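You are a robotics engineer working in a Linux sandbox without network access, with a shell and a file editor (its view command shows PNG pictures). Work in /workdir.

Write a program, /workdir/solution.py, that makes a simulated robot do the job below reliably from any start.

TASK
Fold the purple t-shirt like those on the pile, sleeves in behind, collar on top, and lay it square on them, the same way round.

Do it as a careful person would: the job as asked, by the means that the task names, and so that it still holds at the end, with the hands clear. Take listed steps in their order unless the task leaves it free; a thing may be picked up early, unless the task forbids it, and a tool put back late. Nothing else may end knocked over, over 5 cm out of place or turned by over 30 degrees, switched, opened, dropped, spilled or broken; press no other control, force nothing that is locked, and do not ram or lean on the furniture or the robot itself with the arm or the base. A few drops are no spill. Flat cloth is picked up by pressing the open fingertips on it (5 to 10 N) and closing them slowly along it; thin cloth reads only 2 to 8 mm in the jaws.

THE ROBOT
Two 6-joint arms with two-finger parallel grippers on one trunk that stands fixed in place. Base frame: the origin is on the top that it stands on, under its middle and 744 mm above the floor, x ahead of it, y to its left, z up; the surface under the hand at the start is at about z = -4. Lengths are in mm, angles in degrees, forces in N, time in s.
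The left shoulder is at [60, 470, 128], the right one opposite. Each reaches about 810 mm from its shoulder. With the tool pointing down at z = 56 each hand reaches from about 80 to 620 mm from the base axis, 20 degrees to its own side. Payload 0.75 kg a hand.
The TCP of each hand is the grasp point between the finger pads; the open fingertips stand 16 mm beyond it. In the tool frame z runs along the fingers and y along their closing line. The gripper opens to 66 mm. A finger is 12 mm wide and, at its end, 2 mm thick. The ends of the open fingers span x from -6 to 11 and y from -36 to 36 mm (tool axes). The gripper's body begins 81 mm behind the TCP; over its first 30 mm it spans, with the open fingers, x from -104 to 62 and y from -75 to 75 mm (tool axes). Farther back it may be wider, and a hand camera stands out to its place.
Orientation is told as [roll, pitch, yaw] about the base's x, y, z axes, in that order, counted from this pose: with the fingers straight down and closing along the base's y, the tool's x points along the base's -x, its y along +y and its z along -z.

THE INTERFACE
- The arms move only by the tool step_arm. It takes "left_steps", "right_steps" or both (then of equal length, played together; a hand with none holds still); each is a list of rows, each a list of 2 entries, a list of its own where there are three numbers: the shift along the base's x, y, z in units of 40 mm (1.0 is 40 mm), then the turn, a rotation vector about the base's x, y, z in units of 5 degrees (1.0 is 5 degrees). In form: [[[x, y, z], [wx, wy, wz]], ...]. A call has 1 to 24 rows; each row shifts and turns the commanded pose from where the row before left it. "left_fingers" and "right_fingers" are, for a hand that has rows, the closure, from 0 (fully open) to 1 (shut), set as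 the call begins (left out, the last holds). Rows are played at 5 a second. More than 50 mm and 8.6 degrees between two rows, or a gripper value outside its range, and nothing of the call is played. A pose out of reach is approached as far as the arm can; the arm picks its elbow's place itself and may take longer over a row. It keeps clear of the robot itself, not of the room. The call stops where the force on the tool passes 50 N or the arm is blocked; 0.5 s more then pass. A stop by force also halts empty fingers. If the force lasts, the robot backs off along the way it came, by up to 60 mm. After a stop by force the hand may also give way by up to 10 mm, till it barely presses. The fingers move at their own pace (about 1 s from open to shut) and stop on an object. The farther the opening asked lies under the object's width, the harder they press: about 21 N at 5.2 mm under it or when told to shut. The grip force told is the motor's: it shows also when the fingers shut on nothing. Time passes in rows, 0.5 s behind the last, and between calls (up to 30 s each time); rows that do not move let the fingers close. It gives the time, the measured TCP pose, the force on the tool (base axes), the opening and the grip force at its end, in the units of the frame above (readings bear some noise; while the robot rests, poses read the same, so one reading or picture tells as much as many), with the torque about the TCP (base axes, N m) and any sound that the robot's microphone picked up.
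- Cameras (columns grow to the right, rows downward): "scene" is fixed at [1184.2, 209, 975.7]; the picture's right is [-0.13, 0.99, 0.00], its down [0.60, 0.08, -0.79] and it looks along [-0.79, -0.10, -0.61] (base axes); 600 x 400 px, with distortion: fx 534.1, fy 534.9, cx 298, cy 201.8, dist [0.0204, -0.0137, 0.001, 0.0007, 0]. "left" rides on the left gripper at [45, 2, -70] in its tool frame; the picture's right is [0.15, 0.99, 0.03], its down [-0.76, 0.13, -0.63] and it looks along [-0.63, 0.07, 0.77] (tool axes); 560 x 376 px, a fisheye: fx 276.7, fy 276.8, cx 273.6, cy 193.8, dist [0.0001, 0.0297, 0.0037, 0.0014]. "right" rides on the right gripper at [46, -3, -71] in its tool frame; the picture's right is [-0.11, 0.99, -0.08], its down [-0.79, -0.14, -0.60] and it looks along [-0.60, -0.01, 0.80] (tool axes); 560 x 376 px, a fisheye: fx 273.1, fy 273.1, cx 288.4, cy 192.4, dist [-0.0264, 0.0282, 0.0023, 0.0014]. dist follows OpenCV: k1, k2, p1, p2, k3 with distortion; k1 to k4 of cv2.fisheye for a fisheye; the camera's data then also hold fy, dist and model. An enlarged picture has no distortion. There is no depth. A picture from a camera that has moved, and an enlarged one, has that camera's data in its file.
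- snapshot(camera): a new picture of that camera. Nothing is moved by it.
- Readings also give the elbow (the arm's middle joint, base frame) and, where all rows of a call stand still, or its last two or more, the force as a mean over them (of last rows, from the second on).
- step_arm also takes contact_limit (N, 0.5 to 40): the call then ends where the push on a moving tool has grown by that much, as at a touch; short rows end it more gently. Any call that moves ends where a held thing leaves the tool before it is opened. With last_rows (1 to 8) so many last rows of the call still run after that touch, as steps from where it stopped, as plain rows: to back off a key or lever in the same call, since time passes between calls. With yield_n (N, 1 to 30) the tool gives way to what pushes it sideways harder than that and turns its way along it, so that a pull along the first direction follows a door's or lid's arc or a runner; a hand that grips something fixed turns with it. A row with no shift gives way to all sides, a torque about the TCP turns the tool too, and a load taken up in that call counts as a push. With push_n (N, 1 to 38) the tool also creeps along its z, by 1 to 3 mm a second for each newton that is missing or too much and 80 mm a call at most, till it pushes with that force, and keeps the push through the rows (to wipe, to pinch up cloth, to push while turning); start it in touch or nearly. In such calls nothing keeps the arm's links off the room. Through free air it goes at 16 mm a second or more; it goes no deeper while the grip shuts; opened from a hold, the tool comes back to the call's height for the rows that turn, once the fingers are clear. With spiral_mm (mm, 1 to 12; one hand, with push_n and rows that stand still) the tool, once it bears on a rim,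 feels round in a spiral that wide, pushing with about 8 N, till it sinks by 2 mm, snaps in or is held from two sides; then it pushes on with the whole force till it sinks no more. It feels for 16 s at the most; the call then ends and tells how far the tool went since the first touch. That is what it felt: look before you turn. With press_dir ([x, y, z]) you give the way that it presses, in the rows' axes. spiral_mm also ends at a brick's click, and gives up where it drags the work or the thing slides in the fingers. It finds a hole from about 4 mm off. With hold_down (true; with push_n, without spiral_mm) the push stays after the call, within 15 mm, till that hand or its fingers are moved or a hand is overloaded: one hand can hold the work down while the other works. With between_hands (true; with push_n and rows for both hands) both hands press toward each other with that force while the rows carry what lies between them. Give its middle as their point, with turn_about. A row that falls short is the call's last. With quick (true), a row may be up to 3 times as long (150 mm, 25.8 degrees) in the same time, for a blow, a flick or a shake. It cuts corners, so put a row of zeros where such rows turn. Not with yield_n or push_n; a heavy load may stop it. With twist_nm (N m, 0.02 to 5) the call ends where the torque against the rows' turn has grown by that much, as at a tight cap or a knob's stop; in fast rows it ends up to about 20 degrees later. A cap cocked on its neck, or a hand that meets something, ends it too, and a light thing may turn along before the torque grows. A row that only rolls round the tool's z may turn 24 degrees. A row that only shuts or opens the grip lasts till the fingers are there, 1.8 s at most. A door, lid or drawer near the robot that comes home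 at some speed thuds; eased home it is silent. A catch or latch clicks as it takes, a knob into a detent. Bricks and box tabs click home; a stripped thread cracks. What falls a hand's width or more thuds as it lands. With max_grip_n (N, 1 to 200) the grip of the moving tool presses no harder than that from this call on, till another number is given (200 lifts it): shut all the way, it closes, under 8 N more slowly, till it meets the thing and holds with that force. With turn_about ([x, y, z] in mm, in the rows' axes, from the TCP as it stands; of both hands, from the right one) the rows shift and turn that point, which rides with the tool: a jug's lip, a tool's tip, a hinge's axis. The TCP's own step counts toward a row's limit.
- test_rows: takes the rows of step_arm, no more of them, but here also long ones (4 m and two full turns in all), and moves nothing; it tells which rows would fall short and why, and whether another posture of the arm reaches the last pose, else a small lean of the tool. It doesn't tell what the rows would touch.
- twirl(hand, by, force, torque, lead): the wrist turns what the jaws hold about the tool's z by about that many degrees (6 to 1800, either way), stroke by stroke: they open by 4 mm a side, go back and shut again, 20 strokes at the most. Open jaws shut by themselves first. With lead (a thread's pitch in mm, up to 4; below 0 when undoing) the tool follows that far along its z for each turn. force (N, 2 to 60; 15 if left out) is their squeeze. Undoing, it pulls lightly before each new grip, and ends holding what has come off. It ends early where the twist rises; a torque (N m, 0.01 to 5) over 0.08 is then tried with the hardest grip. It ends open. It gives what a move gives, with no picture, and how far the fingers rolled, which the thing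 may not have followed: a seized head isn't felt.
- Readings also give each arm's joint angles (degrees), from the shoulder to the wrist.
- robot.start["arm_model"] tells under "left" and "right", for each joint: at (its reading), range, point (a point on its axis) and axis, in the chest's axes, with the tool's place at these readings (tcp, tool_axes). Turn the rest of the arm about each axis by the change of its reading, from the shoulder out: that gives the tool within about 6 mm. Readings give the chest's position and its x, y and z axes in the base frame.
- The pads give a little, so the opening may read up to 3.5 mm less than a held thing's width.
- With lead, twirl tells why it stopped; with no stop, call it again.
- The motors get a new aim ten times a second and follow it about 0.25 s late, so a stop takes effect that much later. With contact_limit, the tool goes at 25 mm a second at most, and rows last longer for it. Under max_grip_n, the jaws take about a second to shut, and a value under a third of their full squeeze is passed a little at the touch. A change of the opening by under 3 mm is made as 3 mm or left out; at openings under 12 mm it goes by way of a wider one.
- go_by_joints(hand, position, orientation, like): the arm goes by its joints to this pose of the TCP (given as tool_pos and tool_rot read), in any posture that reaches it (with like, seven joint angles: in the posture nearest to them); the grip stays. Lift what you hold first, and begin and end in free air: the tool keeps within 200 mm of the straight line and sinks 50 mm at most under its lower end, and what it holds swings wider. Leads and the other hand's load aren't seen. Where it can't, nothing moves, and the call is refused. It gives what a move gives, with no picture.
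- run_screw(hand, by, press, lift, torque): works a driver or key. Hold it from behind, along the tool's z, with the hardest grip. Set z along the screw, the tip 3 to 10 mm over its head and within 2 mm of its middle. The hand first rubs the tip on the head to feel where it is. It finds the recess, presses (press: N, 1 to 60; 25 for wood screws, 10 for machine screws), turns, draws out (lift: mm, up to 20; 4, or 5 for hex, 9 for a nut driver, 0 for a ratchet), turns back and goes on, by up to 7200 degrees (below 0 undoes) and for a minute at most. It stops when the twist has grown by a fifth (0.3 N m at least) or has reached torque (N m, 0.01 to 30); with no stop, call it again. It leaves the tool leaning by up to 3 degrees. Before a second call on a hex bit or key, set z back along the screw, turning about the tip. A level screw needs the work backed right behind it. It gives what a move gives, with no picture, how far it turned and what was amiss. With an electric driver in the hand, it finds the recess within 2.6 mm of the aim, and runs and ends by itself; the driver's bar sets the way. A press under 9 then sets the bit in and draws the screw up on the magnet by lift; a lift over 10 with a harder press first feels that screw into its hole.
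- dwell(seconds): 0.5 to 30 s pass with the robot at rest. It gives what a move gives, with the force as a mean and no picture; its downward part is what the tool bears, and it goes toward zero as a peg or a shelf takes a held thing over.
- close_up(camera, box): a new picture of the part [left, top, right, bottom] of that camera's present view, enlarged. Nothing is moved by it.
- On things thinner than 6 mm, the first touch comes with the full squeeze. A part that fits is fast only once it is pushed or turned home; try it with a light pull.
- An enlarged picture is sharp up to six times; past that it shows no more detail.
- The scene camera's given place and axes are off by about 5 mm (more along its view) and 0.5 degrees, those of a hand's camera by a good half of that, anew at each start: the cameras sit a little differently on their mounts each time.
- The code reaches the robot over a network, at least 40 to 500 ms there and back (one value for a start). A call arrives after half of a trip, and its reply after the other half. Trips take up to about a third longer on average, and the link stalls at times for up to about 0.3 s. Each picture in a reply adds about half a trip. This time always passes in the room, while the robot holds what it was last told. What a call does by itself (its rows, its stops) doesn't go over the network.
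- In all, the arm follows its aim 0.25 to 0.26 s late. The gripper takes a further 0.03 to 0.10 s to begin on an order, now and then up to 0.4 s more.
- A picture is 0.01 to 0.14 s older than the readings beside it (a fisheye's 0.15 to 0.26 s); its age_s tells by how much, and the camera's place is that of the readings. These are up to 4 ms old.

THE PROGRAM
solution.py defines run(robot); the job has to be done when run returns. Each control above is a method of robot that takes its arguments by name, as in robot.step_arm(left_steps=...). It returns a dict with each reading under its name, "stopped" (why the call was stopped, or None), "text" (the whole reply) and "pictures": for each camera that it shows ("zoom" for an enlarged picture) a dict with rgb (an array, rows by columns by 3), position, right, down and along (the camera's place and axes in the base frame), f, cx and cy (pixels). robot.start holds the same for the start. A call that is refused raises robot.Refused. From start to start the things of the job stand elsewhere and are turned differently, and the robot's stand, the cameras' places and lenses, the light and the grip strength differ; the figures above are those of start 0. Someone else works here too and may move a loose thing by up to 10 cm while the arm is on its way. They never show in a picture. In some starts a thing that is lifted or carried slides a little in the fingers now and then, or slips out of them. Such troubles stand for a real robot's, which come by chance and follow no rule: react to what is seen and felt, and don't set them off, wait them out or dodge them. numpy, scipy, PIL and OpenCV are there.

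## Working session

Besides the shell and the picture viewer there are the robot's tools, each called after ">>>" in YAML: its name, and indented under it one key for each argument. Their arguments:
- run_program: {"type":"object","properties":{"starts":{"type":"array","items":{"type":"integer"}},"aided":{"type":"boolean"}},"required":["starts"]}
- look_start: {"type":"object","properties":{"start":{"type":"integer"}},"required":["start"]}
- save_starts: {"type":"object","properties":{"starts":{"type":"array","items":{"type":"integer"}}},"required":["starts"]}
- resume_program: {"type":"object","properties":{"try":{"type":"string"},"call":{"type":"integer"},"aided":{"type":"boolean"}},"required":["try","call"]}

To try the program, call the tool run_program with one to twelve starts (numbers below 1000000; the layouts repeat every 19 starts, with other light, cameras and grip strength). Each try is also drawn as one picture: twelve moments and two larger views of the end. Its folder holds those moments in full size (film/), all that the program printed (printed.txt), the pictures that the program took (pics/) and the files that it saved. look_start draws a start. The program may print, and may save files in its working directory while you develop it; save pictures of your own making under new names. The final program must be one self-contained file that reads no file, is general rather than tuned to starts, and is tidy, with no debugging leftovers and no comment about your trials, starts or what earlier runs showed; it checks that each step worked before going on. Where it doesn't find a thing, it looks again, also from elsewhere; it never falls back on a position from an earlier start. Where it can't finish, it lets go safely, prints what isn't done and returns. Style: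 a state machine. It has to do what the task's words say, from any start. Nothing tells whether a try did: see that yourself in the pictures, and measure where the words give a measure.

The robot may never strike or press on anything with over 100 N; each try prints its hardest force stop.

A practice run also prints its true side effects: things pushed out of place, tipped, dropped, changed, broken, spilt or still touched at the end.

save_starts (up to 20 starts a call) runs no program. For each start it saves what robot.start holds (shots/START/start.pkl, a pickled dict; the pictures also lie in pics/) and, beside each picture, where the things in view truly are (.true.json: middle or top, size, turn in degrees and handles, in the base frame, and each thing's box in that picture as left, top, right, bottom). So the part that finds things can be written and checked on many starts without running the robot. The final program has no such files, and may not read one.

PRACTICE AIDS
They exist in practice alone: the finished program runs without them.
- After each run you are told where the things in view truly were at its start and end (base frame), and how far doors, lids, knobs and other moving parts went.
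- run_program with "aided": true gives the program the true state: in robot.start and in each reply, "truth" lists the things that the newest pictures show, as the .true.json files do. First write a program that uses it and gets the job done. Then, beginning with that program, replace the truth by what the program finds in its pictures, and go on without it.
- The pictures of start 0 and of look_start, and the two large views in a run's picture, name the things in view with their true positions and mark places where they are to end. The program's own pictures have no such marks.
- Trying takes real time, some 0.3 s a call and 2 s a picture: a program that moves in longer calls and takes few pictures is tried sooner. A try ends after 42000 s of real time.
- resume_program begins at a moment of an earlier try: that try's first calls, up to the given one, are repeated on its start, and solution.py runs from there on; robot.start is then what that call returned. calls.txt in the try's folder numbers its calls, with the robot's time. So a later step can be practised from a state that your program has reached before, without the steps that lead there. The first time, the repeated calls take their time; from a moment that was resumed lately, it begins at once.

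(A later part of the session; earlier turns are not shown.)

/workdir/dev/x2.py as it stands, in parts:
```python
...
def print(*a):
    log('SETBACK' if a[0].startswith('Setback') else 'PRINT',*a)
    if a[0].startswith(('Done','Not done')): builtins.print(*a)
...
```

>>> run_program:
  starts: [513,514,515,517,518,519,520,521,522,525,527,531]

```text
start 513: the program ran to its end; ended at 255 s after 192 calls; force stops 0; side effects: none; picture: runs/039_start513/film.png
truly, at the start (base frame, mm): purple t-shirt middle [264.0, -166.0, 21.0], its own corners (two of the hem, then the upper outer ends) [[248.0, -156.0, -3.0], [271.0, -219.0, -3.0], [286.0, -259.0, 1.0], [213.0, -81.0, -4.0]], the middle of its top edge [243.0, -279.0, -3.0], 24% lying open; folded t-shirt middle [265.0, 314.0, 27.0], turned 81.0 degrees; folded t-shirt middle [255.0, 316.0, 6.0], turned 78.0 degrees
truly, at the end (base frame, mm): purple t-shirt middle [273.0, 314.0, 52.0], its own corners (two of the hem, then the upper outer ends) [[187.0, 264.0, 43.0], [189.0, 365.0, 43.0], [235.0, 269.0, 58.0], [239.0, 358.0, 67.0]], the middle of its top edge [156.0, 331.0, 39.0], 26% lying open; folded t-shirt middle [265.0, 314.0, 27.0], turned 81.0 degrees; folded t-shirt middle [255.0, 316.0, 6.0], turned 78.0 degrees
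Done: the purple t-shirt lies folded on the pile.

start 514: the program ran to its end; ended at 1205 s after 833 calls; force stops 0; side effects: none; picture: runs/039_start514/film.png
truly, at the start (base frame, mm): purple t-shirt middle [240.0, 282.0, 19.0], its own corners (two of the hem, then the upper outer ends) [[258.0, 274.0, -6.0], [227.0, 334.0, -6.0], [208.0, 371.0, -2.0], [301.0, 204.0, -6.0]], the middle of its top edge [247.0, 397.0, -6.0], 24% lying open; folded t-shirt middle [141.0, -242.0, 24.0], turned -113.0 degrees; folded t-shirt middle [150.0, -242.0, 3.0], turned -116.0 degrees
truly, at the end (base frame, mm): purple t-shirt middle [127.0, -237.0, 50.0], its own corners (two of the hem, then the upper outer ends) [[202.0, -234.0, 44.0], [171.0, -332.0, 47.0], [194.0, -213.0, 62.0], [131.0, -287.0, 45.0]], the middle of its top edge [247.0, -259.0, 37.0], 28% lying open; folded t-shirt middle [140.0, -245.0, 24.0], turned -111.0 degrees; folded t-shirt middle [150.0, -246.0, 3.0], turned -114.0 degrees
Setback in spread: the right hand holds no cloth
the purple t-shirt is on the pile, but not neatly: size off the pile's (25)
Not good enough after fold_first_side: outline (1286)
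the purple t-shirt is on the pile, but not neatly: edge off the pile's (25), creases (66)
Done: the purple t-shirt lies folded on the pile.

start 515: the program ran to its end; ended at 273 s after 184 calls; force stops 0; side effects: none; picture: runs/039_start515/film.png
truly, at the start (base frame, mm): purple t-shirt middle [217.0, -180.0, 21.0], its own corners (two of the hem, then the upper outer ends) [[199.0, -176.0, -3.0], [241.0, -228.0, -3.0], [268.0, -261.0, 1.0], [141.0, -117.0, -3.0]], the middle of its top edge [234.0, -294.0, -3.0], 24% lying open; folded t-shirt middle [170.0, 257.0, 27.0], turned 96.0 degrees; folded t-shirt middle [161.0, 254.0, 6.0], turned 93.0 degrees
truly, at the end (base frame, mm): purple t-shirt middle [179.0, 265.0, 51.0], its own corners (two of the hem, then the upper outer ends) [[91.0, 200.0, 39.0], [91.0, 316.0, 45.0], [154.0, 238.0, 52.0], [148.0, 304.0, 64.0]], the middle of its top edge [69.0, 248.0, 39.0], 27% lying open; folded t-shirt middle [175.0, 257.0, 27.0], turned 96.0 degrees; folded t-shirt middle [165.0, 253.0, 6.0], turned 94.0 degrees
Done: the purple t-shirt lies folded on the pile.

start 517: the program ran to its end; ended at 251 s after 190 calls; force stops 0; side effects: none; picture: runs/039_start517/film.png
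truly, at the start (base frame, mm): purple t-shirt middle [282.0, -137.0, 21.0], its own corners (two of the hem, then the upper outer ends) [[267.0, -125.0, -4.0], [283.0, -190.0, -4.0], [293.0, -231.0, 0.0], [239.0, -47.0, -4.0]], the middle of its top edge [249.0, -247.0, -4.0], 24% lying open; folded t-shirt middle [183.0, 228.0, 26.0], turned 95.0 degrees; folded t-shirt middle [171.0, 220.0, 5.0], turned 93.0 degrees
truly, at the end (base frame, mm): purple t-shirt middle [188.0, 228.0, 49.0], its own corners (two of the hem, then the upper outer ends) [[114.0, 196.0, 45.0], [97.0, 254.0, 43.0], [151.0, 197.0, 45.0], [132.0, 261.0, 55.0]], the middle of its top edge [66.0, 203.0, 36.0], 29% lying open; folded t-shirt middle [183.0, 228.0, 26.0], turned 95.0 degrees; folded t-shirt middle [171.0, 220.0, 5.0], turned 93.0 degrees
Done: the purple t-shirt lies folded on the pile.

start 518: the program ran to its end; ended at 374 s after 285 calls; force stops 0; side effects: none; picture: runs/039_start518/film.png
truly, at the start (base frame, mm): purple t-shirt middle [174.0, 154.0, 17.0], its own corners (two of the hem, then the upper outer ends) [[192.0, 147.0, -8.0], [161.0, 206.0, -8.0], [141.0, 243.0, -4.0], [236.0, 77.0, -8.0]], the middle of its top edge [180.0, 269.0, -8.0], 24% lying open; folded t-shirt middle [77.0, -209.0, 22.0], turned -115.0 degrees
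truly, at the end (base frame, mm): purple t-shirt middle [68.0, -203.0, 48.0], its own corners (two of the hem, then the upper outer ends) [[157.0, -171.0, 45.0], [126.0, -300.0, 34.0], [111.0, -164.0, 65.0], [81.0, -247.0, 43.0]], the middle of its top edge [182.0, -244.0, 35.0], 27% lying open; folded t-shirt middle [75.0, -212.0, 22.0], turned -114.0 degrees; folded t-shirt middle [85.0, -211.0, 1.0], turned -117.0 degrees
Not good enough after fold_first_side: outline (1108), neck off the middle (39)
Done: the purple t-shirt lies folded on the pile.

start 519: the program ran to its end; ended at 1092 s after 699 calls; force stops 0; side effects: none; picture: runs/039_start519/film.png
truly, at the start (base frame, mm): purple t-shirt middle [210.0, 207.0, 23.0], its own corners (two of the hem, then the upper outer ends) [[228.0, 201.0, -2.0], [192.0, 257.0, -2.0], [169.0, 292.0, 2.0], [279.0, 136.0, -2.0]], the middle of its top edge [206.0, 322.0, -2.0], 24% lying open; folded t-shirt middle [288.0, -322.0, 28.0], turned -68.0 degrees; folded t-shirt middle [296.0, -309.0, 7.0], turned -71.0 degrees
truly, at the end (base frame, mm): purple t-shirt middle [253.0, -315.0, 55.0], its own corners (two of the hem, then the upper outer ends) [[312.0, -264.0, 49.0], [342.0, -325.0, 43.0], [284.0, -242.0, 68.0], [294.0, -344.0, 56.0]], the middle of its top edge [361.0, -274.0, 40.0], 26% lying open; folded t-shirt middle [260.0, -312.0, 28.0], turned -72.0 degrees; folded t-shirt middle [269.0, -299.0, 7.0], turned -75.0 degrees
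Not good enough after fold_first_side: outline (1248), neck off the middle (45)
the purple t-shirt is on the pile, but not neatly: creases (89)
the purple t-shirt is on the pile, but not neatly: creases (67)
Done: the purple t-shirt lies folded on the pile.

start 520: the program ran to its end; ended at 649 s after 468 calls; force stops 0; side effects: none; picture: runs/039_start520/film.png
truly, at the start (base frame, mm): purple t-shirt middle [225.0, 194.0, 24.0], its own corners (two of the hem, then the upper outer ends) [[244.0, 190.0, 0.0], [202.0, 243.0, 0.0], [176.0, 275.0, 4.0], [300.0, 130.0, 0.0]], the middle of its top edge [210.0, 308.0, 0.0], 24% lying open; folded t-shirt middle [309.0, -325.0, 30.0], turned -56.0 degrees; folded t-shirt middle [315.0, -320.0, 9.0], turned -59.0 degrees
truly, at the end (base frame, mm): purple t-shirt middle [285.0, -326.0, 56.0], its own corners (two of the hem, then the upper outer ends) [[314.0, -243.0, 42.0], [382.0, -343.0, 47.0], [295.0, -261.0, 67.0], [325.0, -338.0, 48.0]], the middle of its top edge [392.0, -281.0, 41.0], 27% lying open; folded t-shirt middle [291.0, -329.0, 30.0], turned -63.0 degrees; folded t-shirt middle [299.0, -321.0, 9.0], turned -66.0 degrees
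the purple t-shirt is on the pile, but not neatly: edge off the pile's (29), size off the pile's (56), creases (61), collar off the middle (-24)
Not good enough after fold_first_side: outline (1312)
Done: the purple t-shirt lies folded on the pile.

start 521: the program ran to its end; ended at 261 s after 192 calls; force stops 0; side effects: none; picture: runs/039_start521/film.png
truly, at the start (base frame, mm): purple t-shirt middle [112.0, -152.0, 25.0], its own corners (two of the hem, then the upper outer ends) [[99.0, -138.0, 0.0], [105.0, -205.0, 1.0], [109.0, -247.0, 5.0], [85.0, -57.0, 0.0]], the middle of its top edge [62.0, -256.0, 1.0], 24% lying open
truly, at the end (base frame, mm): purple t-shirt middle [131.0, 257.0, 55.0], its own corners (two of the hem, then the upper outer ends) [[62.0, 206.0, 52.0], [45.0, 264.0, 46.0], [107.0, 196.0, 54.0], [85.0, 287.0, 72.0]], the middle of its top edge [28.0, 226.0, 42.0], 26% lying open; folded t-shirt middle [126.0, 243.0, 30.0], turned 104.0 degrees; folded t-shirt middle [115.0, 234.0, 9.0], turned 104.0 degrees
Done: the purple t-shirt lies folded on the pile.

start 522: the program ran to its end; ended at 1135 s after 691 calls; force stops 0; side effects: none; picture: runs/039_start522/film.png
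truly, at the start (base frame, mm): purple t-shirt middle [216.0, -266.0, 16.0], its own corners (two of the hem, then the upper outer ends) [[198.0, -259.0, -9.0], [231.0, -317.0, -8.0], [252.0, -354.0, -4.0], [151.0, -191.0, -9.0]], the middle of its top edge [214.0, -381.0, -8.0], 24% lying open; folded t-shirt middle [168.0, 229.0, 21.0], turned 113.0 degrees; folded t-shirt middle [160.0, 217.0, 0.0], turned 110.0 degrees
truly, at the end (base frame, mm): purple t-shirt middle [174.0, 248.0, 49.0], its own corners (two of the hem, then the upper outer ends) [[114.0, 156.0, 34.0], [108.0, 258.0, 34.0], [168.0, 212.0, 47.0], [95.0, 237.0, 41.0]], the middle of its top edge [58.0, 219.0, 33.0], 27% lying open; folded t-shirt middle [169.0, 243.0, 21.0], turned 107.0 degrees; folded t-shirt middle [160.0, 216.0, 0.0], turned 109.0 degrees
the purple t-shirt is on the pile, but not neatly: size off the pile's (24), creases (71), collar off the middle (-30)
the purple t-shirt is on the pile, but not neatly: creases (71)
Done: the purple t-shirt lies folded on the pile.

start 525: the program ran to its end; ended at 670 s after 388 calls; force stops 0; side effects: none; picture: runs/039_start525/film.png
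truly, at the start (base frame, mm): purple t-shirt middle [118.0, -214.0, 17.0], its own corners (two of the hem, then the upper outer ends) [[99.0, -213.0, -7.0], [150.0, -256.0, -7.0], [183.0, -283.0, -3.0], [31.0, -166.0, -8.0]], the middle of its top edge [157.0, -322.0, -7.0], 24% lying open; folded t-shirt middle [115.0, 228.0, 23.0], turned 95.0 degrees; folded t-shirt middle [103.0, 221.0, 2.0], turned 92.0 degrees
truly, at the end (base frame, mm): purple t-shirt middle [120.0, 246.0, 48.0], its own corners (two of the hem, then the upper outer ends) [[44.0, 210.0, 44.0], [45.0, 280.0, 38.0], [90.0, 194.0, 50.0], [78.0, 294.0, 59.0]], the middle of its top edge [3.0, 244.0, 33.0], 26% lying open; folded t-shirt middle [117.0, 232.0, 23.0], turned 93.0 degrees; folded t-shirt middle [105.0, 224.0, 2.0], turned 91.0 degrees
Not good enough after fold_first_side: outline (1301), width at the hem (179)
Done: the purple t-shirt lies folded on the pile.

start 527: the program ran to its end; ended at 253 s after 196 calls; force stops 0; side effects: none; picture: runs/039_start527/film.png
truly, at the start (base frame, mm): purple t-shirt middle [181.0, -87.0, 20.0], its own corners (two of the hem, then the upper outer ends) [[162.0, -83.0, -5.0], [203.0, -136.0, -5.0], [230.0, -168.0, -1.0], [105.0, -23.0, -5.0]], the middle of its top edge [196.0, -201.0, -5.0], 24% lying open; folded t-shirt middle [286.0, 302.0, 25.0], turned 92.0 degrees; folded t-shirt middle [275.0, 297.0, 4.0], turned 90.0 degrees
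truly, at the end (base frame, mm): purple t-shirt middle [293.0, 313.0, 50.0], its own corners (two of the hem, then the upper outer ends) [[202.0, 243.0, 37.0], [203.0, 352.0, 43.0], [266.0, 258.0, 52.0], [261.0, 362.0, 52.0]], the middle of its top edge [178.0, 303.0, 37.0], 26% lying open; folded t-shirt middle [286.0, 302.0, 25.0], turned 92.0 degrees; folded t-shirt middle [275.0, 297.0, 4.0], turned 90.0 degrees
Done: the purple t-shirt lies folded on the pile.

start 531: the program ran to its end; ended at 285 s after 185 calls; force stops 0; side effects: none; picture: runs/039_start531/film.png
truly, at the start (base frame, mm): purple t-shirt middle [223.0, -172.0, 21.0], its own corners (two of the hem, then the upper outer ends) [[205.0, -166.0, -3.0], [242.0, -222.0, -3.0], [266.0, -257.0, 1.0], [153.0, -103.0, -4.0]], the middle of its top edge [230.0, -287.0, -3.0], 24% lying open; folded t-shirt middle [200.0, 238.0, 27.0], turned 64.0 degrees; folded t-shirt middle [191.0, 234.0, 5.0], turned 61.0 degrees
truly, at the end (base frame, mm): purple t-shirt middle [205.0, 236.0, 53.0], its own corners (two of the hem, then the upper outer ends) [[132.0, 226.0, 47.0], [164.0, 311.0, 56.0], [161.0, 203.0, 62.0], [189.0, 299.0, 68.0]], the middle of its top edge [98.0, 281.0, 39.0], 26% lying open; folded t-shirt middle [200.0, 238.0, 27.0], turned 64.0 degrees; folded t-shirt middle [191.0, 234.0, 5.0], turned 61.0 degrees
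Done: the purple t-shirt lies folded on the pile.
```

```bash
cd /workdir; cat src/*.py | cmp - solution.py && echo same; wc solution.py; ls runs | tail -15; ls runs/039_start513 runs/039_start513/film; ls runs/039_start513/pics | tail -8; cat runs/039_start513/printed.txt
```

```text
same
 1480  8593 73932 solution.py
038_start410
038_start411
038_start412
039_start513
039_start514
039_start515
039_start517
039_start518
039_start519
039_start520
039_start521
039_start522
039_start525
039_start527
039_start531
runs/039_start513:
calls.txt
film
film.png
pics
printed.txt
solution.py

runs/039_start513/film:
00_0s.png
01_20s.png
02_43s.png
03_53s.png
04_71s.png
05_94s.png
06_114s.png
07_138s.png
08_166s.png
09_186s.png
10_218s.png
11_255s.png
201_left.json
201_left.png
204_left.json
204_left.png
205_right.json
205_right.png
219_left.json
219_left.png
Done: the purple t-shirt lies folded on the pile.
```

View /workdir/runs/039_start513/film.png

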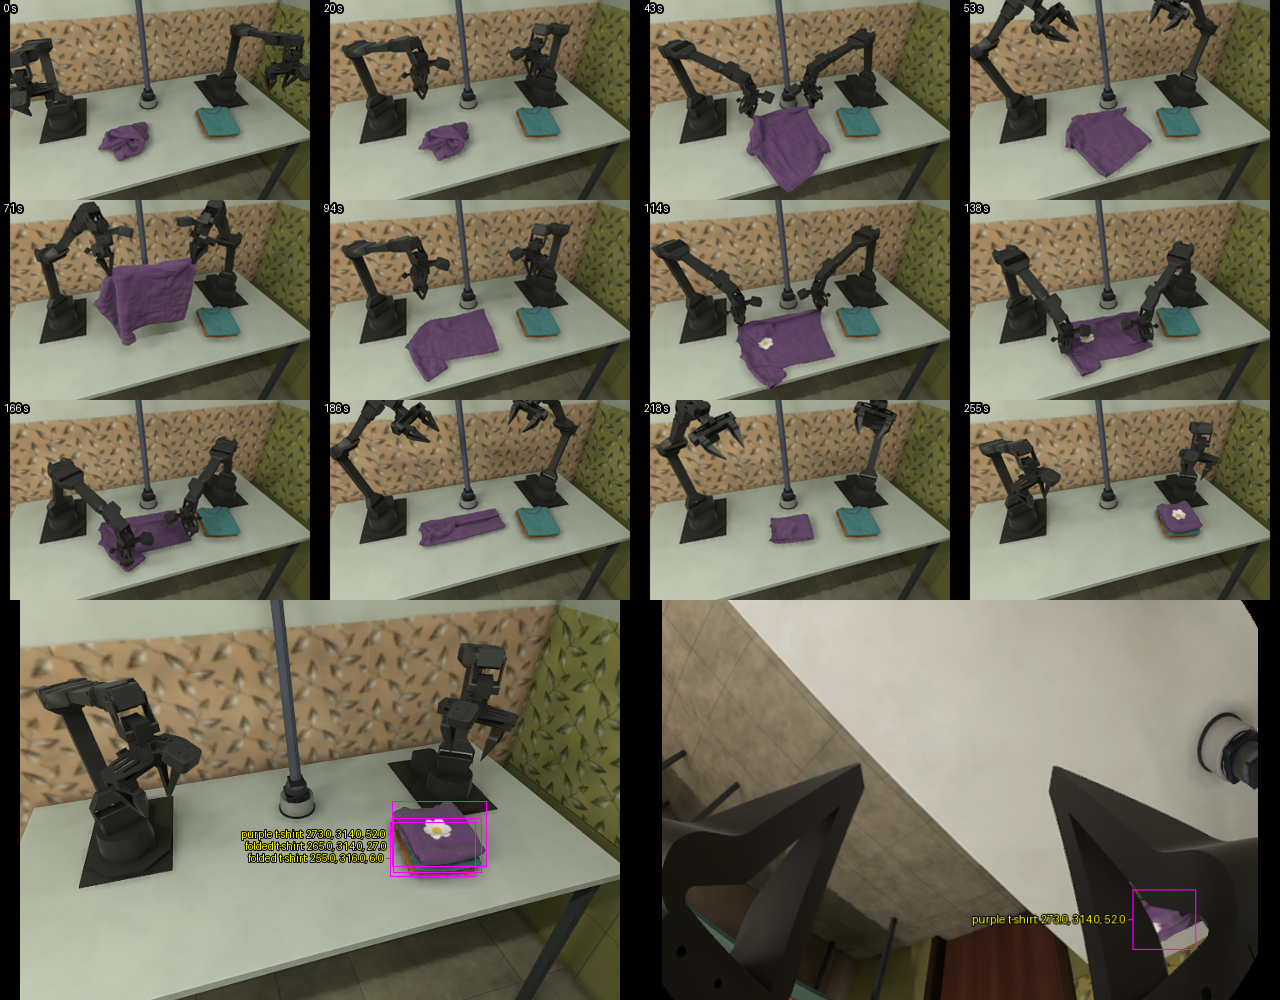

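```bash
cd /workdir; for d in runs/039_start*; do echo $d $(ls $d/pics/*.png | tail -2 | xargs -n1 basename) $(ls $d/film | tail -1); done; cat runs/039_start513/pics/219_left.json; cat dev/v9.py; grep -n "def check_stack" -A70 solution.py
```

```text
runs/039_start513 205_right.png 219_left.png 11_255s.png
runs/039_start514 874_right.png 888_right.png 11_1205s.png
runs/039_start515 197_right.png 212_left.png 11_273s.png
runs/039_start517 203_right.png 218_left.png 11_251s.png
runs/039_start518 303_right.png 319_right.png 11_374s.png
runs/039_start519 737_right.png 753_right.png 11_1092s.png
runs/039_start520 496_right.png 512_right.png 11_649s.png
runs/039_start521 204_right.png 221_left.png 11_261s.png
runs/039_start522 729_right.png 746_left.png 11_1135s.png
runs/039_start525 419_right.png 432_left.png 11_670s.png
runs/039_start527 206_right.png 222_left.png 11_253s.png
runs/039_start531 200_right.png 215_left.png 11_285s.png
{"position": [268.5, 314.4, 468.3], "right": [-0.2588, -0.9625, 0.0809], "down": [-0.9287, 0.225, -0.2948], "along": [0.2656, -0.1514, -0.9521], "f": 290.4, "cx": 280.2, "cy": 180.2, "fy": 290.4, "dist": [-0.0275, 0.0245, 0.0046, 0.0018], "model": "fisheye", "age_s": 0.26}"""v9.py RUN [starts]: every look at the stack: scene zoom + top view"""
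from load import *
src=open('v6.py').read(); exec(src[src.index('def pile_view'):src.index('for s in starts')])
run=sys.argv[1]; k=float(os.environ.get('K',.72)); ims=[]
for s in sys.argv[2:] or sorted((d.split('start')[-1] for d in glob.glob(f'/workdir/runs/{run}_start*')),key=int):
    d=f'/workdir/runs/{run}_start{s}'; Z=[x for x in shots(d) if x['zoom'] and 'check_stack' in x['who']]
    for i,z in enumerate(Z):
        t=pile_view(d,k,i); h=t.shape[0]; im=cv2.resize(z['rgb'][...,::-1],(h*3//2,h),interpolation=cv2.INTER_AREA)[:,h//5:-h//5]; im=(im*1.35).clip(0,255).astype(np.uint8)
        cv2.putText(im,f'{s}.{i}',(3,13),0,.5,(0,255,255),1); ims.append(np.hstack([im,t[:,h//14:-h//14]]))
grid(ims,2000//ims[0].shape[1])
1436:    def check_stack(self):
1437-        pile = self.pile.frame
1438-        views = [self.hands.view_over(self.hem_hand, pile.origin)]
1439-        if not self.note_shirt(views, PILE_TOP + 13):
1440-            return "check_shirt"
1441-        packet = Oblong(self.mask, pile.angle)
1442-        # Where the pile shows beyond its former outline, it has slid that far.
1443-        showing = pile.to_local(GRID[Overhead(views, PILE_TOP - 7).pile(self.edge, self.tint)])
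1444-        slid = ([-showing.min(0, initial=0), showing.max(0, initial=0)] - self.pile.extents(pile)).clip(0)
1445-        edges = packet.extents(pile) - (self.pile.extents(pile) + slid - slid[::-1]) - 4
1446-        emblem = packet.frame.to_local(self.emblem) if self.emblem is not None else [np.inf, np.inf]
1447-        neck = packet.frame.to_table([packet.size[0] / 2 + 10, 0])
1448-        found = flaws(1 + 0.1 * self.tries["unstack"], {
1449-            "edge off the pile's": (abs(edges).max(), -22, 22),
1450-            "size off the pile's": (abs(edges.sum(0)).max(), -23, 23),
1451-            "turned": (wrap(packet.frame.angle - pile.angle), -8, 8),
1452-            "sticking out": ((packet.bulges() - [[0, 0], [10, 0]]).max(), -15, 15),
1453-            "creases": (self.overhead.creases(self.mask, neck), -59, 59),
1454-            "print off the middle": (emblem[1], -22, 22),
1455-            "print's distance from the collar": (packet.extents(packet.frame)[1, 0] - emblem[0], 100, 143),
1456-            "collar off the middle": (neck_of(self.mask, packet.frame, 30), -20, 20)})
1457-        if not found:
1458-            return "done"
1459-        self.undone = "the purple t-shirt is on the pile, but not neatly: " + ", ".join(found)
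1460-        print(self.undone)
1461-        return "unstack"
1462-
1463-    def unstack(self):
1464-        self.undone = "the purple t-shirt is not folded and not on the pile"
1465-        on_pile = (depth_inside(self.mask) > 20) & (self.pile.beyond(GRID) < -38)
1466-        if not on_pile.any():
1467-            return "check_shirt"
1468-        spot = nearest_on(on_pile, self.pile.frame.to_table([-66, 48]))
1469-        return self.hang_out(self.hem_hand, np.r_[spot, PILE_TOP + 6])
1470-
1471-
1472-def run(robot):
1473-    job, state = Job(robot), "prepare"
1474-    try:
1475-        while state != "done":
1476-            state = job.step(state)
1477-        print("Done: the purple t-shirt lies folded on the pile.")
1478-    except GiveUp as reason:
1479-        print(f"Not done: {job.undone} ({reason}).")
1480-    job.hands.retire()
```

```bash
cd /workdir; cat > dev/f39.py <<'E'
import cv2,glob,json,sys,numpy as np
run=sys.argv[1]; ims=[]
for s in sys.argv[2:]:
    d=f'/workdir/runs/{run}_start{s}'
    p=sorted(glob.glob(d+'/pics/*.png'),key=lambda x:int(x.split('/')[-1].split('_')[0]))[-1]
    im=cv2.imread(p); im=cv2.resize(im[:,90:470],None,fx=1.3,fy=1.3,interpolation=cv2.INTER_CUBIC)
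    f=cv2.imread(sorted(glob.glob(d+'/film/*.png'))[-1]); print(f.shape)
    hsv=cv2.cvtColor(f,cv2.COLOR_BGR2HSV); m=((hsv[...,0]>130)&(hsv[...,0]<168)&(hsv[...,1]>70)&(hsv[...,2]>45)).astype(np.uint8)
    m=cv2.morphologyEx(m,cv2.MORPH_OPEN,np.ones((3,3)))
    n,l,st,c=cv2.connectedComponentsWithStats(m); k=1+st[1:,4].argmax(); x,y=c[k]
    r=int(f.shape[1]*0.12); h=im.shape[0]
    z=cv2.warpAffine(f,np.array([[h/2/r,0,-(x-r)*h/2/r],[0,h/2/r,-(y-r)*h/2/r]]),(h,h),flags=cv2.INTER_CUBIC)
    z=(z*1.25).clip(0,255).astype(np.uint8)
    cv2.putText(z,s,(3,18),0,.7,(0,255,255),2); ims.append(np.hstack([z,im]))
if len(ims)%2: ims.append(ims[0]*0)
cv2.imwrite('/workdir/m.png',np.vstack([np.hstack(ims[i:i+2]) for i in range(0,len(ims),2)]))
E
python dev/f39.py 039 513 514 515 517 518 519
```

```text
(400, 640, 3)
(400, 640, 3)
(400, 640, 3)
(400, 640, 3)
(400, 640, 3)
(400, 640, 3)
```

View /workdir/m.png

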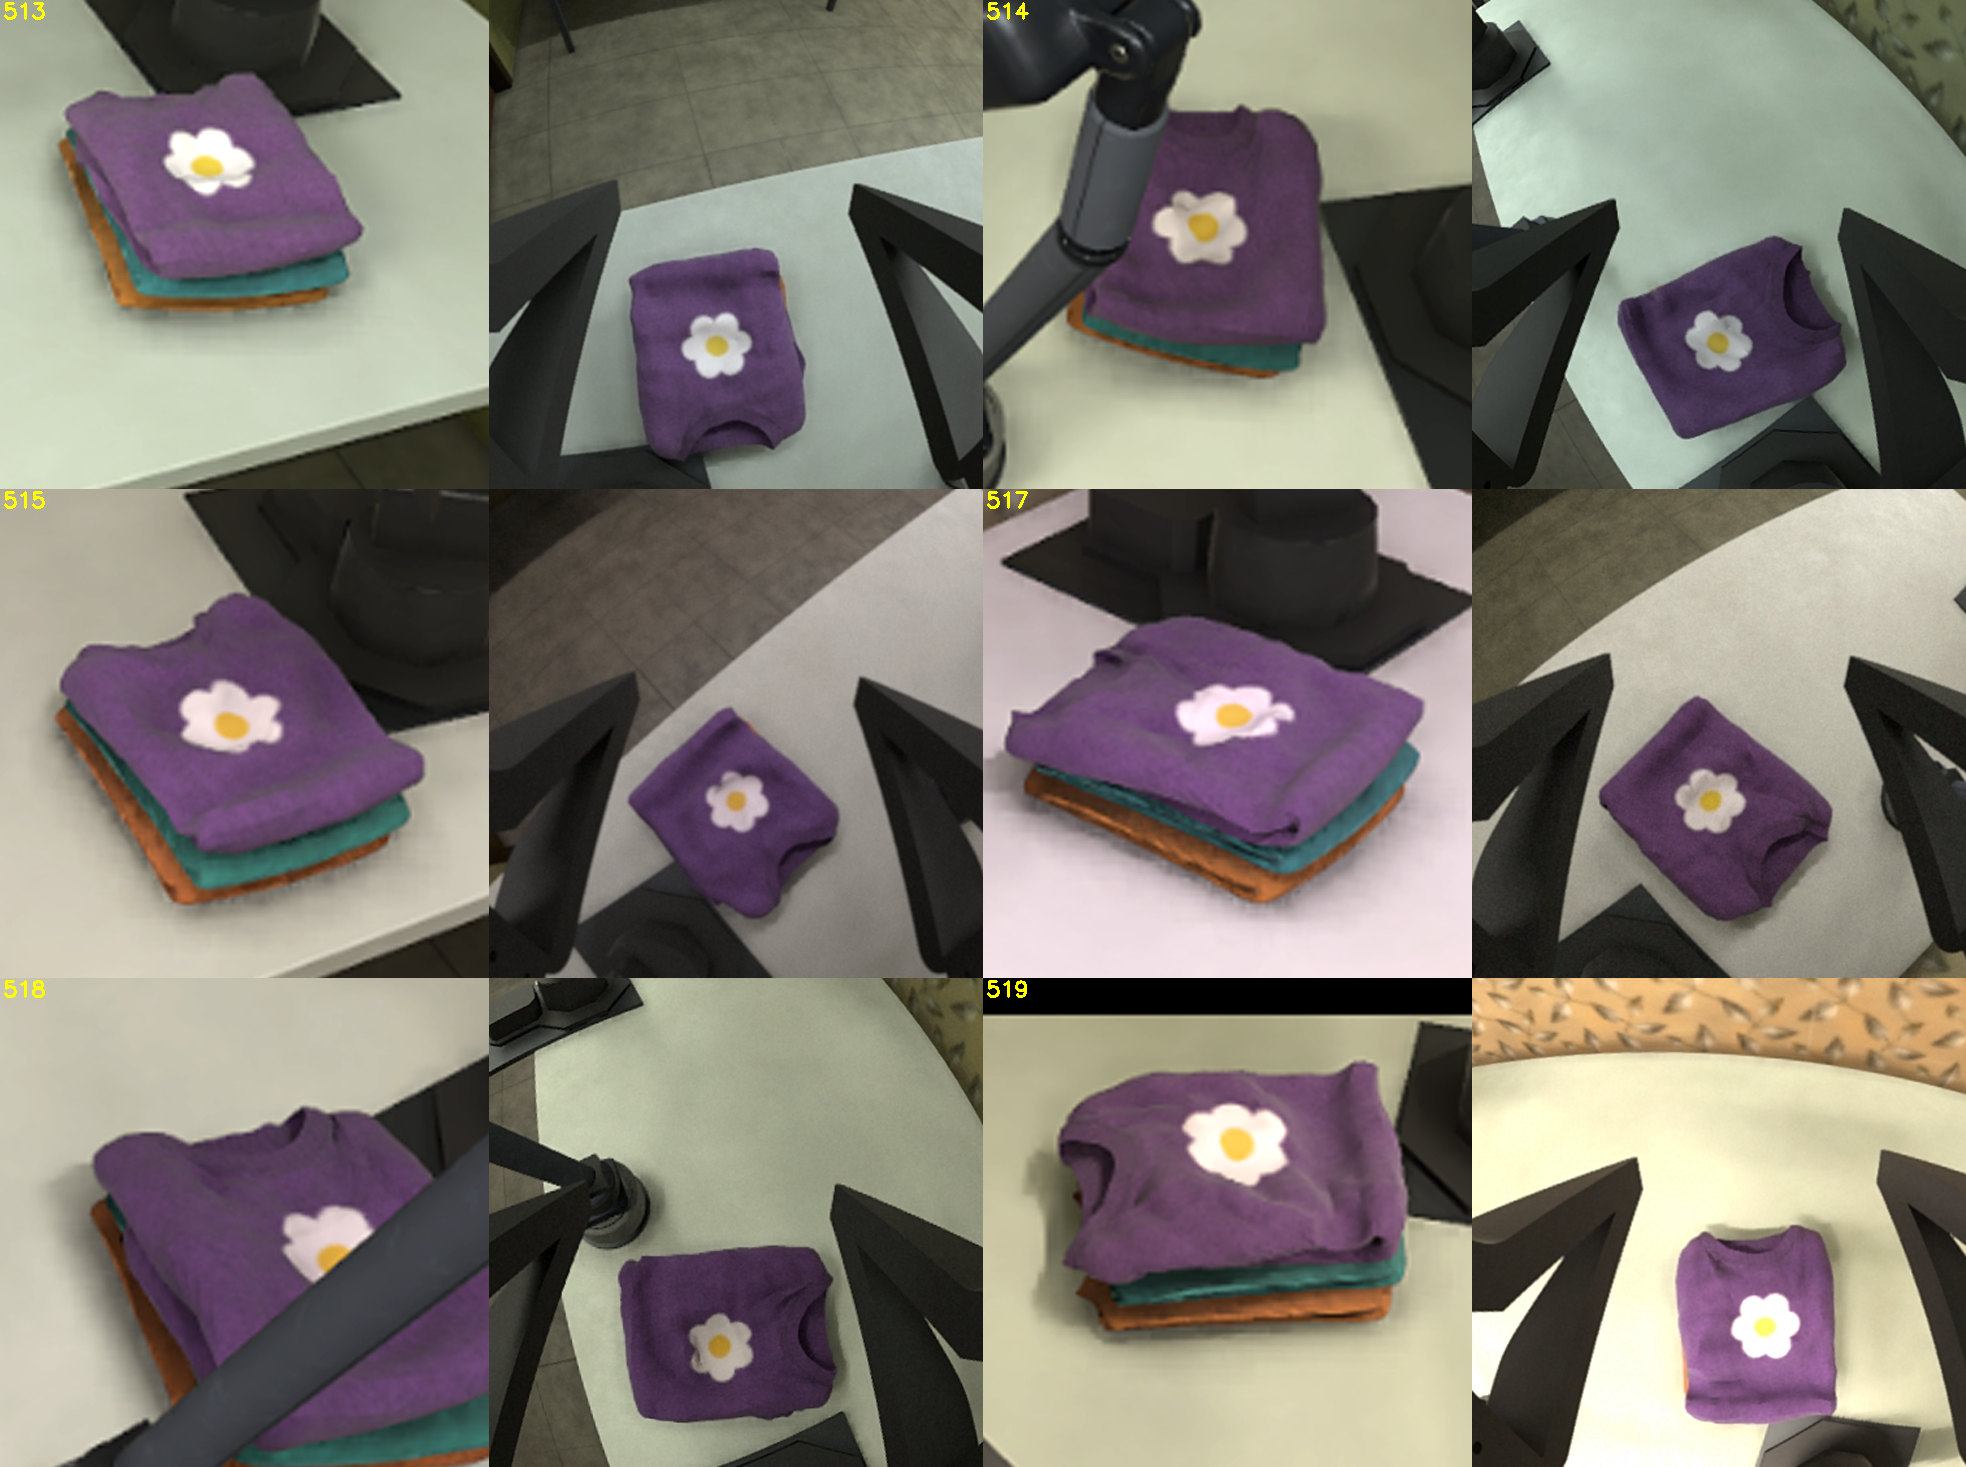

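```bash
cd /workdir; python dev/f39.py 039 520 521 522 525 527 531
```

```text
(400, 640, 3)
(400, 640, 3)
(400, 640, 3)
(400, 640, 3)
(400, 640, 3)
(400, 640, 3)
```

View /workdir/m.png

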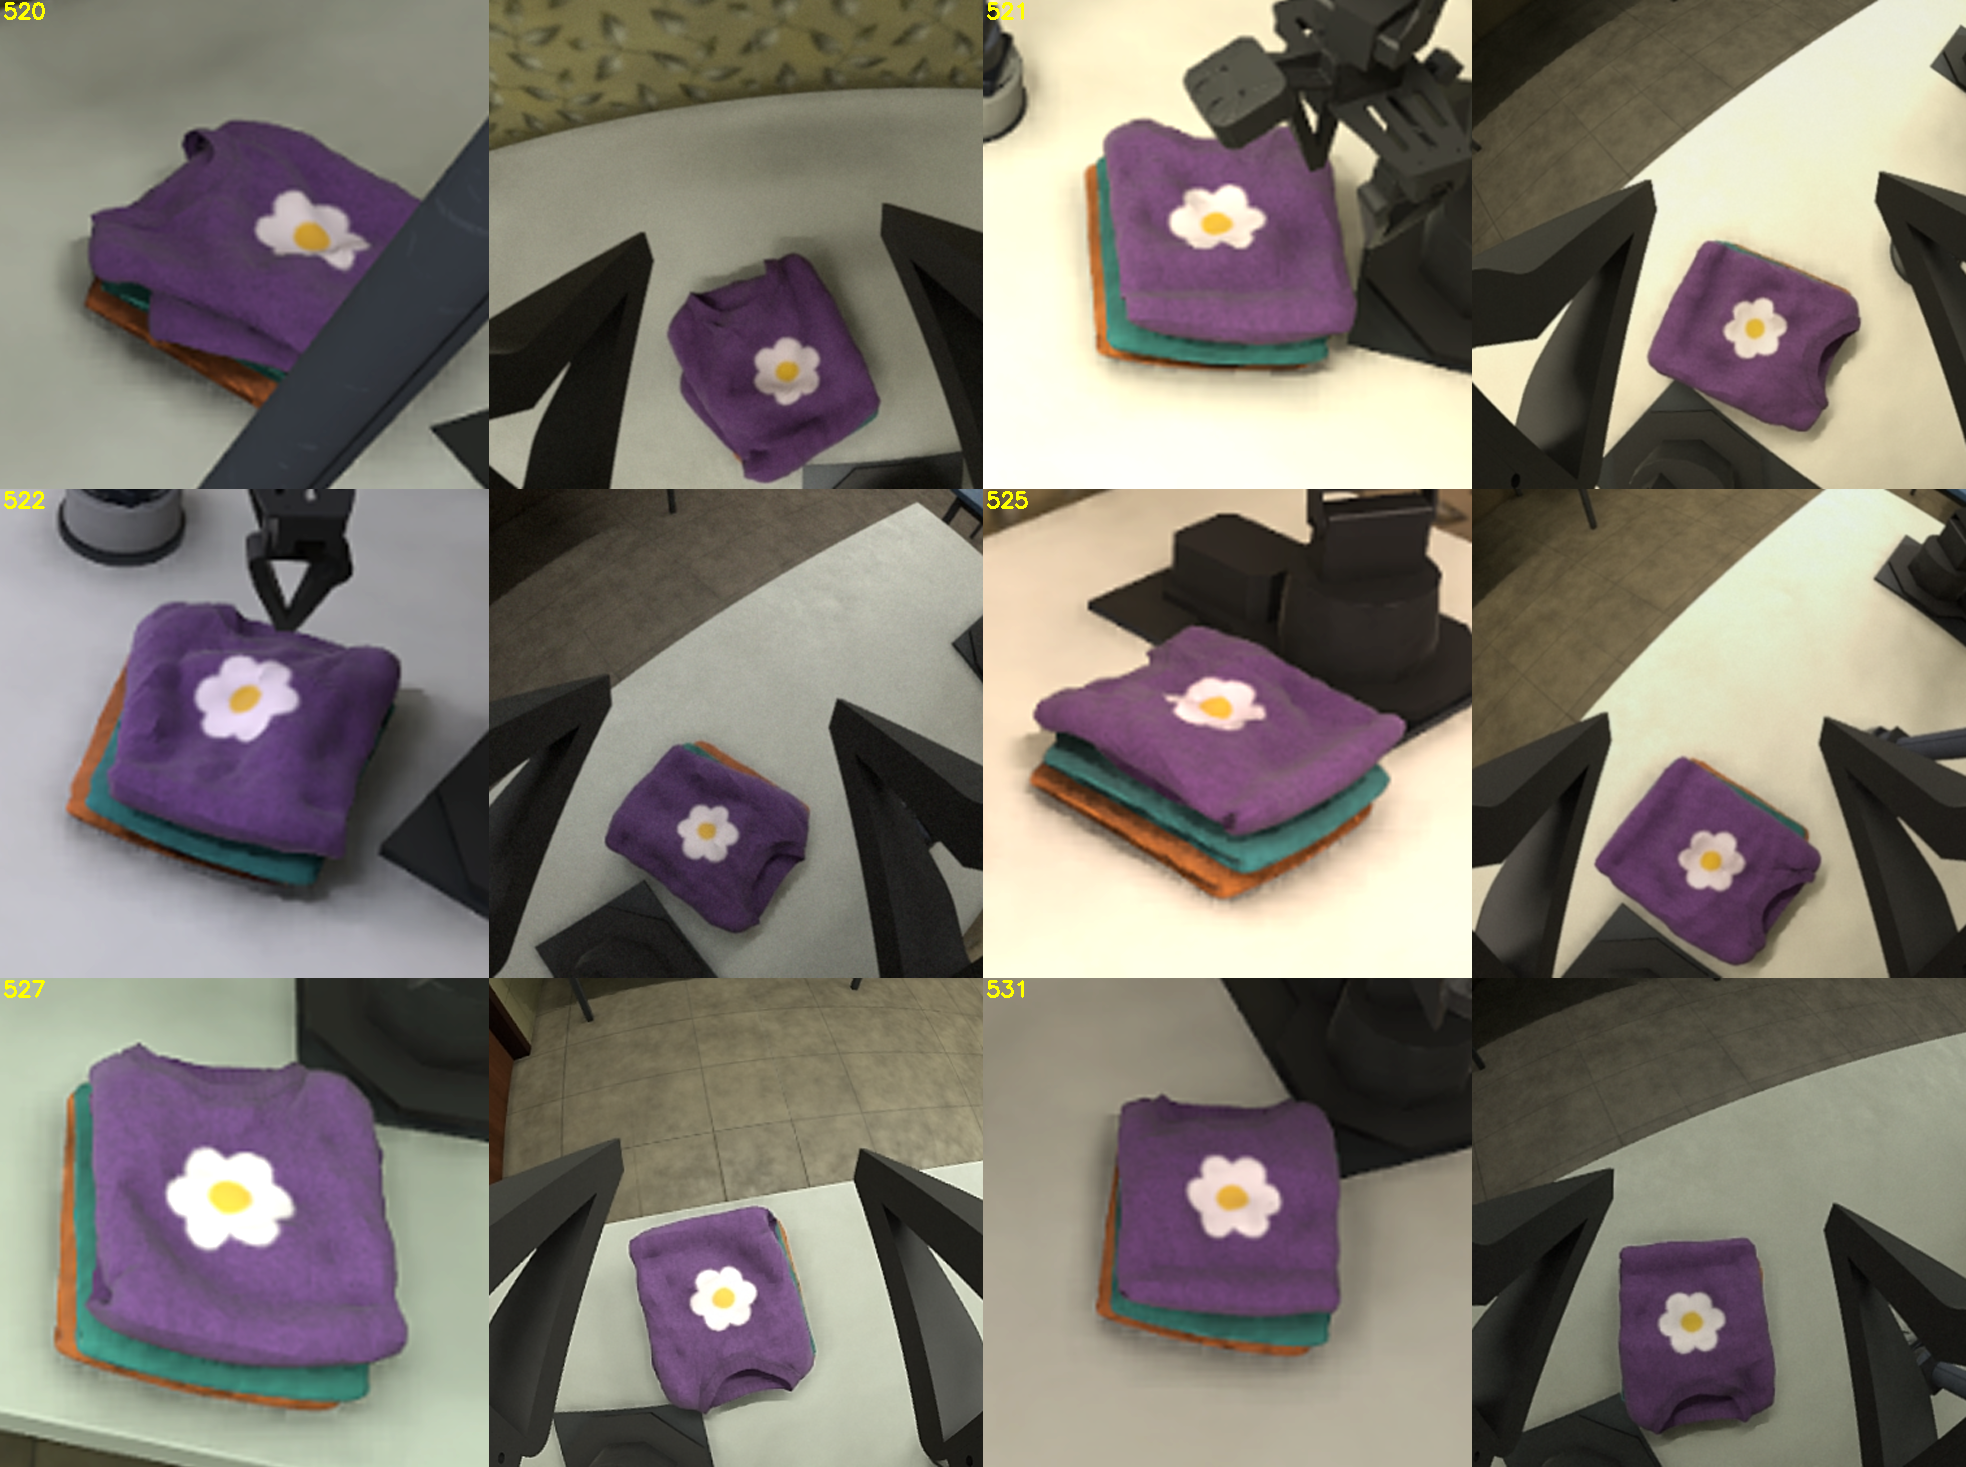

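>>> save_starts:
  starts: [513,514,515,517,518,519,520,521,522,525,527,531]

```text
shots/513: start.pkl, pics/000_scene.true.json, pics/000_right.true.json, pics/000_left.true.json
shots/514: start.pkl, pics/000_scene.true.json, pics/000_right.true.json, pics/000_left.true.json
shots/515: start.pkl, pics/000_scene.true.json, pics/000_right.true.json, pics/000_left.true.json
shots/517: start.pkl, pics/000_scene.true.json, pics/000_right.true.json, pics/000_left.true.json
shots/518: start.pkl, pics/000_scene.true.json, pics/000_right.true.json, pics/000_left.true.json
shots/519: start.pkl, pics/000_scene.true.json, pics/000_right.true.json, pics/000_left.true.json
shots/520: start.pkl, pics/000_scene.true.json, pics/000_right.true.json, pics/000_left.true.json
shots/521: start.pkl, pics/000_scene.true.json, pics/000_right.true.json, pics/000_left.true.json
shots/522: start.pkl, pics/000_scene.true.json, pics/000_right.true.json, pics/000_left.true.json
shots/525: start.pkl, pics/000_scene.true.json, pics/000_right.true.json, pics/000_left.true.json
shots/527: start.pkl, pics/000_scene.true.json, pics/000_right.true.json, pics/000_left.true.json
shots/531: start.pkl, pics/000_scene.true.json, pics/000_right.true.json, pics/000_left.true.json
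```

```bash
cd /workdir; cat dev/t31.py; tail -5 runs/039_start520/calls.txt | cut -c1-400; cat runs/039_start520/printed.txt; grep -n "^class \|^def " solution.py
```

```text
"""t31.py RUNS: final edges against the true pile, pile measure bias, drag"""
from load import *
import re
for run in sys.argv[1:]:
  for d in sorted(glob.glob(f'/workdir/runs/{run}_start*'),key=lambda d:int(d.split('start')[-1])):
    if not os.path.exists(d+'/shots.pkl'): continue
    S=[]
    with open(d+'/shots.pkl','rb') as f:
        while True:
            try: S.append(pickle.load(f))
            except EOFError: break
    st=pickle.load(open(d+'/start.pkl','rb')); E=pickle.load(open(d+'/errors.pkl','rb'))
    def V(s):
        s['rgb']=cv2.imread(d+'/pics/'+s['file'])[...,::-1].copy(); A=Arm(s['cam'],st); A.errors=E[s['cam']]; return HandView(s,A,s['read'])
    top=lambda s:max((t for t in s['truth'] if 'folded' in t['name']),key=lambda t:t['centre'][2])
    var=eval(open(d+'/log.txt').readline()); pre=None
    for s in S:
        if s['cam']=='scene' or s['tag'] or 'view_over' not in s['who']: continue
        if 'check_stack' not in s['who']: pre=s; continue
        if pre is None: continue
        P0,P=top(pre),top(s); F=Frame(P['centre'],P['yaw']+90); F0=Frame(P0['centre'],P0['yaw']+90)
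        try:
            O=Overhead([V(pre)],PILE_TOP-7); ed=Frame([600,0],0); M=Oblong(O.pile(ed,O.pile_tint(ed)),F.angle)
            K=Oblong(Overhead([V(s)],PILE_TOP+13).shirt(),F.angle)
        except Exception as e: continue
        bias=M.frame.origin-F0.to_table([-6,0])
        e=K.extents(Frame(F.origin+bias,F.angle))-[114.5,94.5]
        T=[t for t in s['truth'] if 'purple' in t['name']][0]
        print(d.split('/')[-1],'L%2d'%(int(d.split('start')[-1])%19),'dir %4d'%wrap(F.angle),'end',var.get('end'),"bias",F0.to_local(F0.origin+bias).round(),"%.0f"%wrap(M.frame.angle-F0.angle),'drag',F0.to_local(F.origin).round(),'fold %3d collar %3d right %3d left %3d'%(e[0,0],e[1,0],e[0,1],e[1,1]),'mid',F.to_local(T['centre'][:2]).round(),'neck',F.to_local(T['neck'][:2]).round(),'h %d/%d'%(T['centre'][2]-P['centre'][2]-11,T['top_z']-P['centre'][2]-11),'pz',P['centre'][2],T.get('size'))
464 641.8 s step_arm
465 643.9 s step_arm
466 645.7 s step_arm
467 645.8 s snapshot
468 648.5 s step_arm
the purple t-shirt is on the pile, but not neatly: edge off the pile's (29), size off the pile's (56), creases (61), collar off the middle (-24)
Not good enough after fold_first_side: outline (1312)
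Done: the purple t-shirt lies folded on the pile.
24:class Setback(Exception):
28:class GiveUp(Exception):
34:def norm(v):
38:def unit(v):
43:def heading(angle):
48:def bearing(v):
53:def wrap(angle, period=360.0):
57:def left_of(v):
62:def at_height(xy, z):
67:def rotation(vector):
71:def turn_between(first, second):
75:class Frame:
113:def tool_of(pose):
121:def clearance(points):
130:class Arm:
236:class Hands:
377:def sample(image, pixels):
385:class View:
420:class HandView(View):
436:def own_edges():
448:def match_edges(view, brightness, reach):
466:def calibrate(arm, views):
499:def cells(points):
503:def value_at(image, points):
508:def disc(radius):
512:def morph(mask, operation, radius):
516:def largest(mask):
521:def area(mask):
525:def depth_inside(mask):
531:def outline(mask):
538:def resample(polygon, spacing):
544:def is_purple(colours):
549:def is_coloured(colours):
553:def purple_patches(colours):
558:def slide_of(view, mask, about, radius, heights, reach, expected=(0.0, 0.0)):
574:class Overhead:
658:def outward_normals(rim):
662:def turning(rim):
667:class Shirt:
742:class Oblong:
771:def collar_strength(overhead, oblong):
784:def neck_of(mask, frame, reach=45):
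802:class Worker(Hands):
1009:def nearest_on(mask, point):
1016:def last_inside(mask, start, way, inset):
1025:def farthest_pair(rim):
1030:def hem_like_pair(rim):
1039:def arch(poses, ways, parts, height, lean):
1050:def carried(poses, angle, path, pull, tilt):
1063:def flaws(leniency, measures):
1074:class Job:
1472:def run(robot):
```

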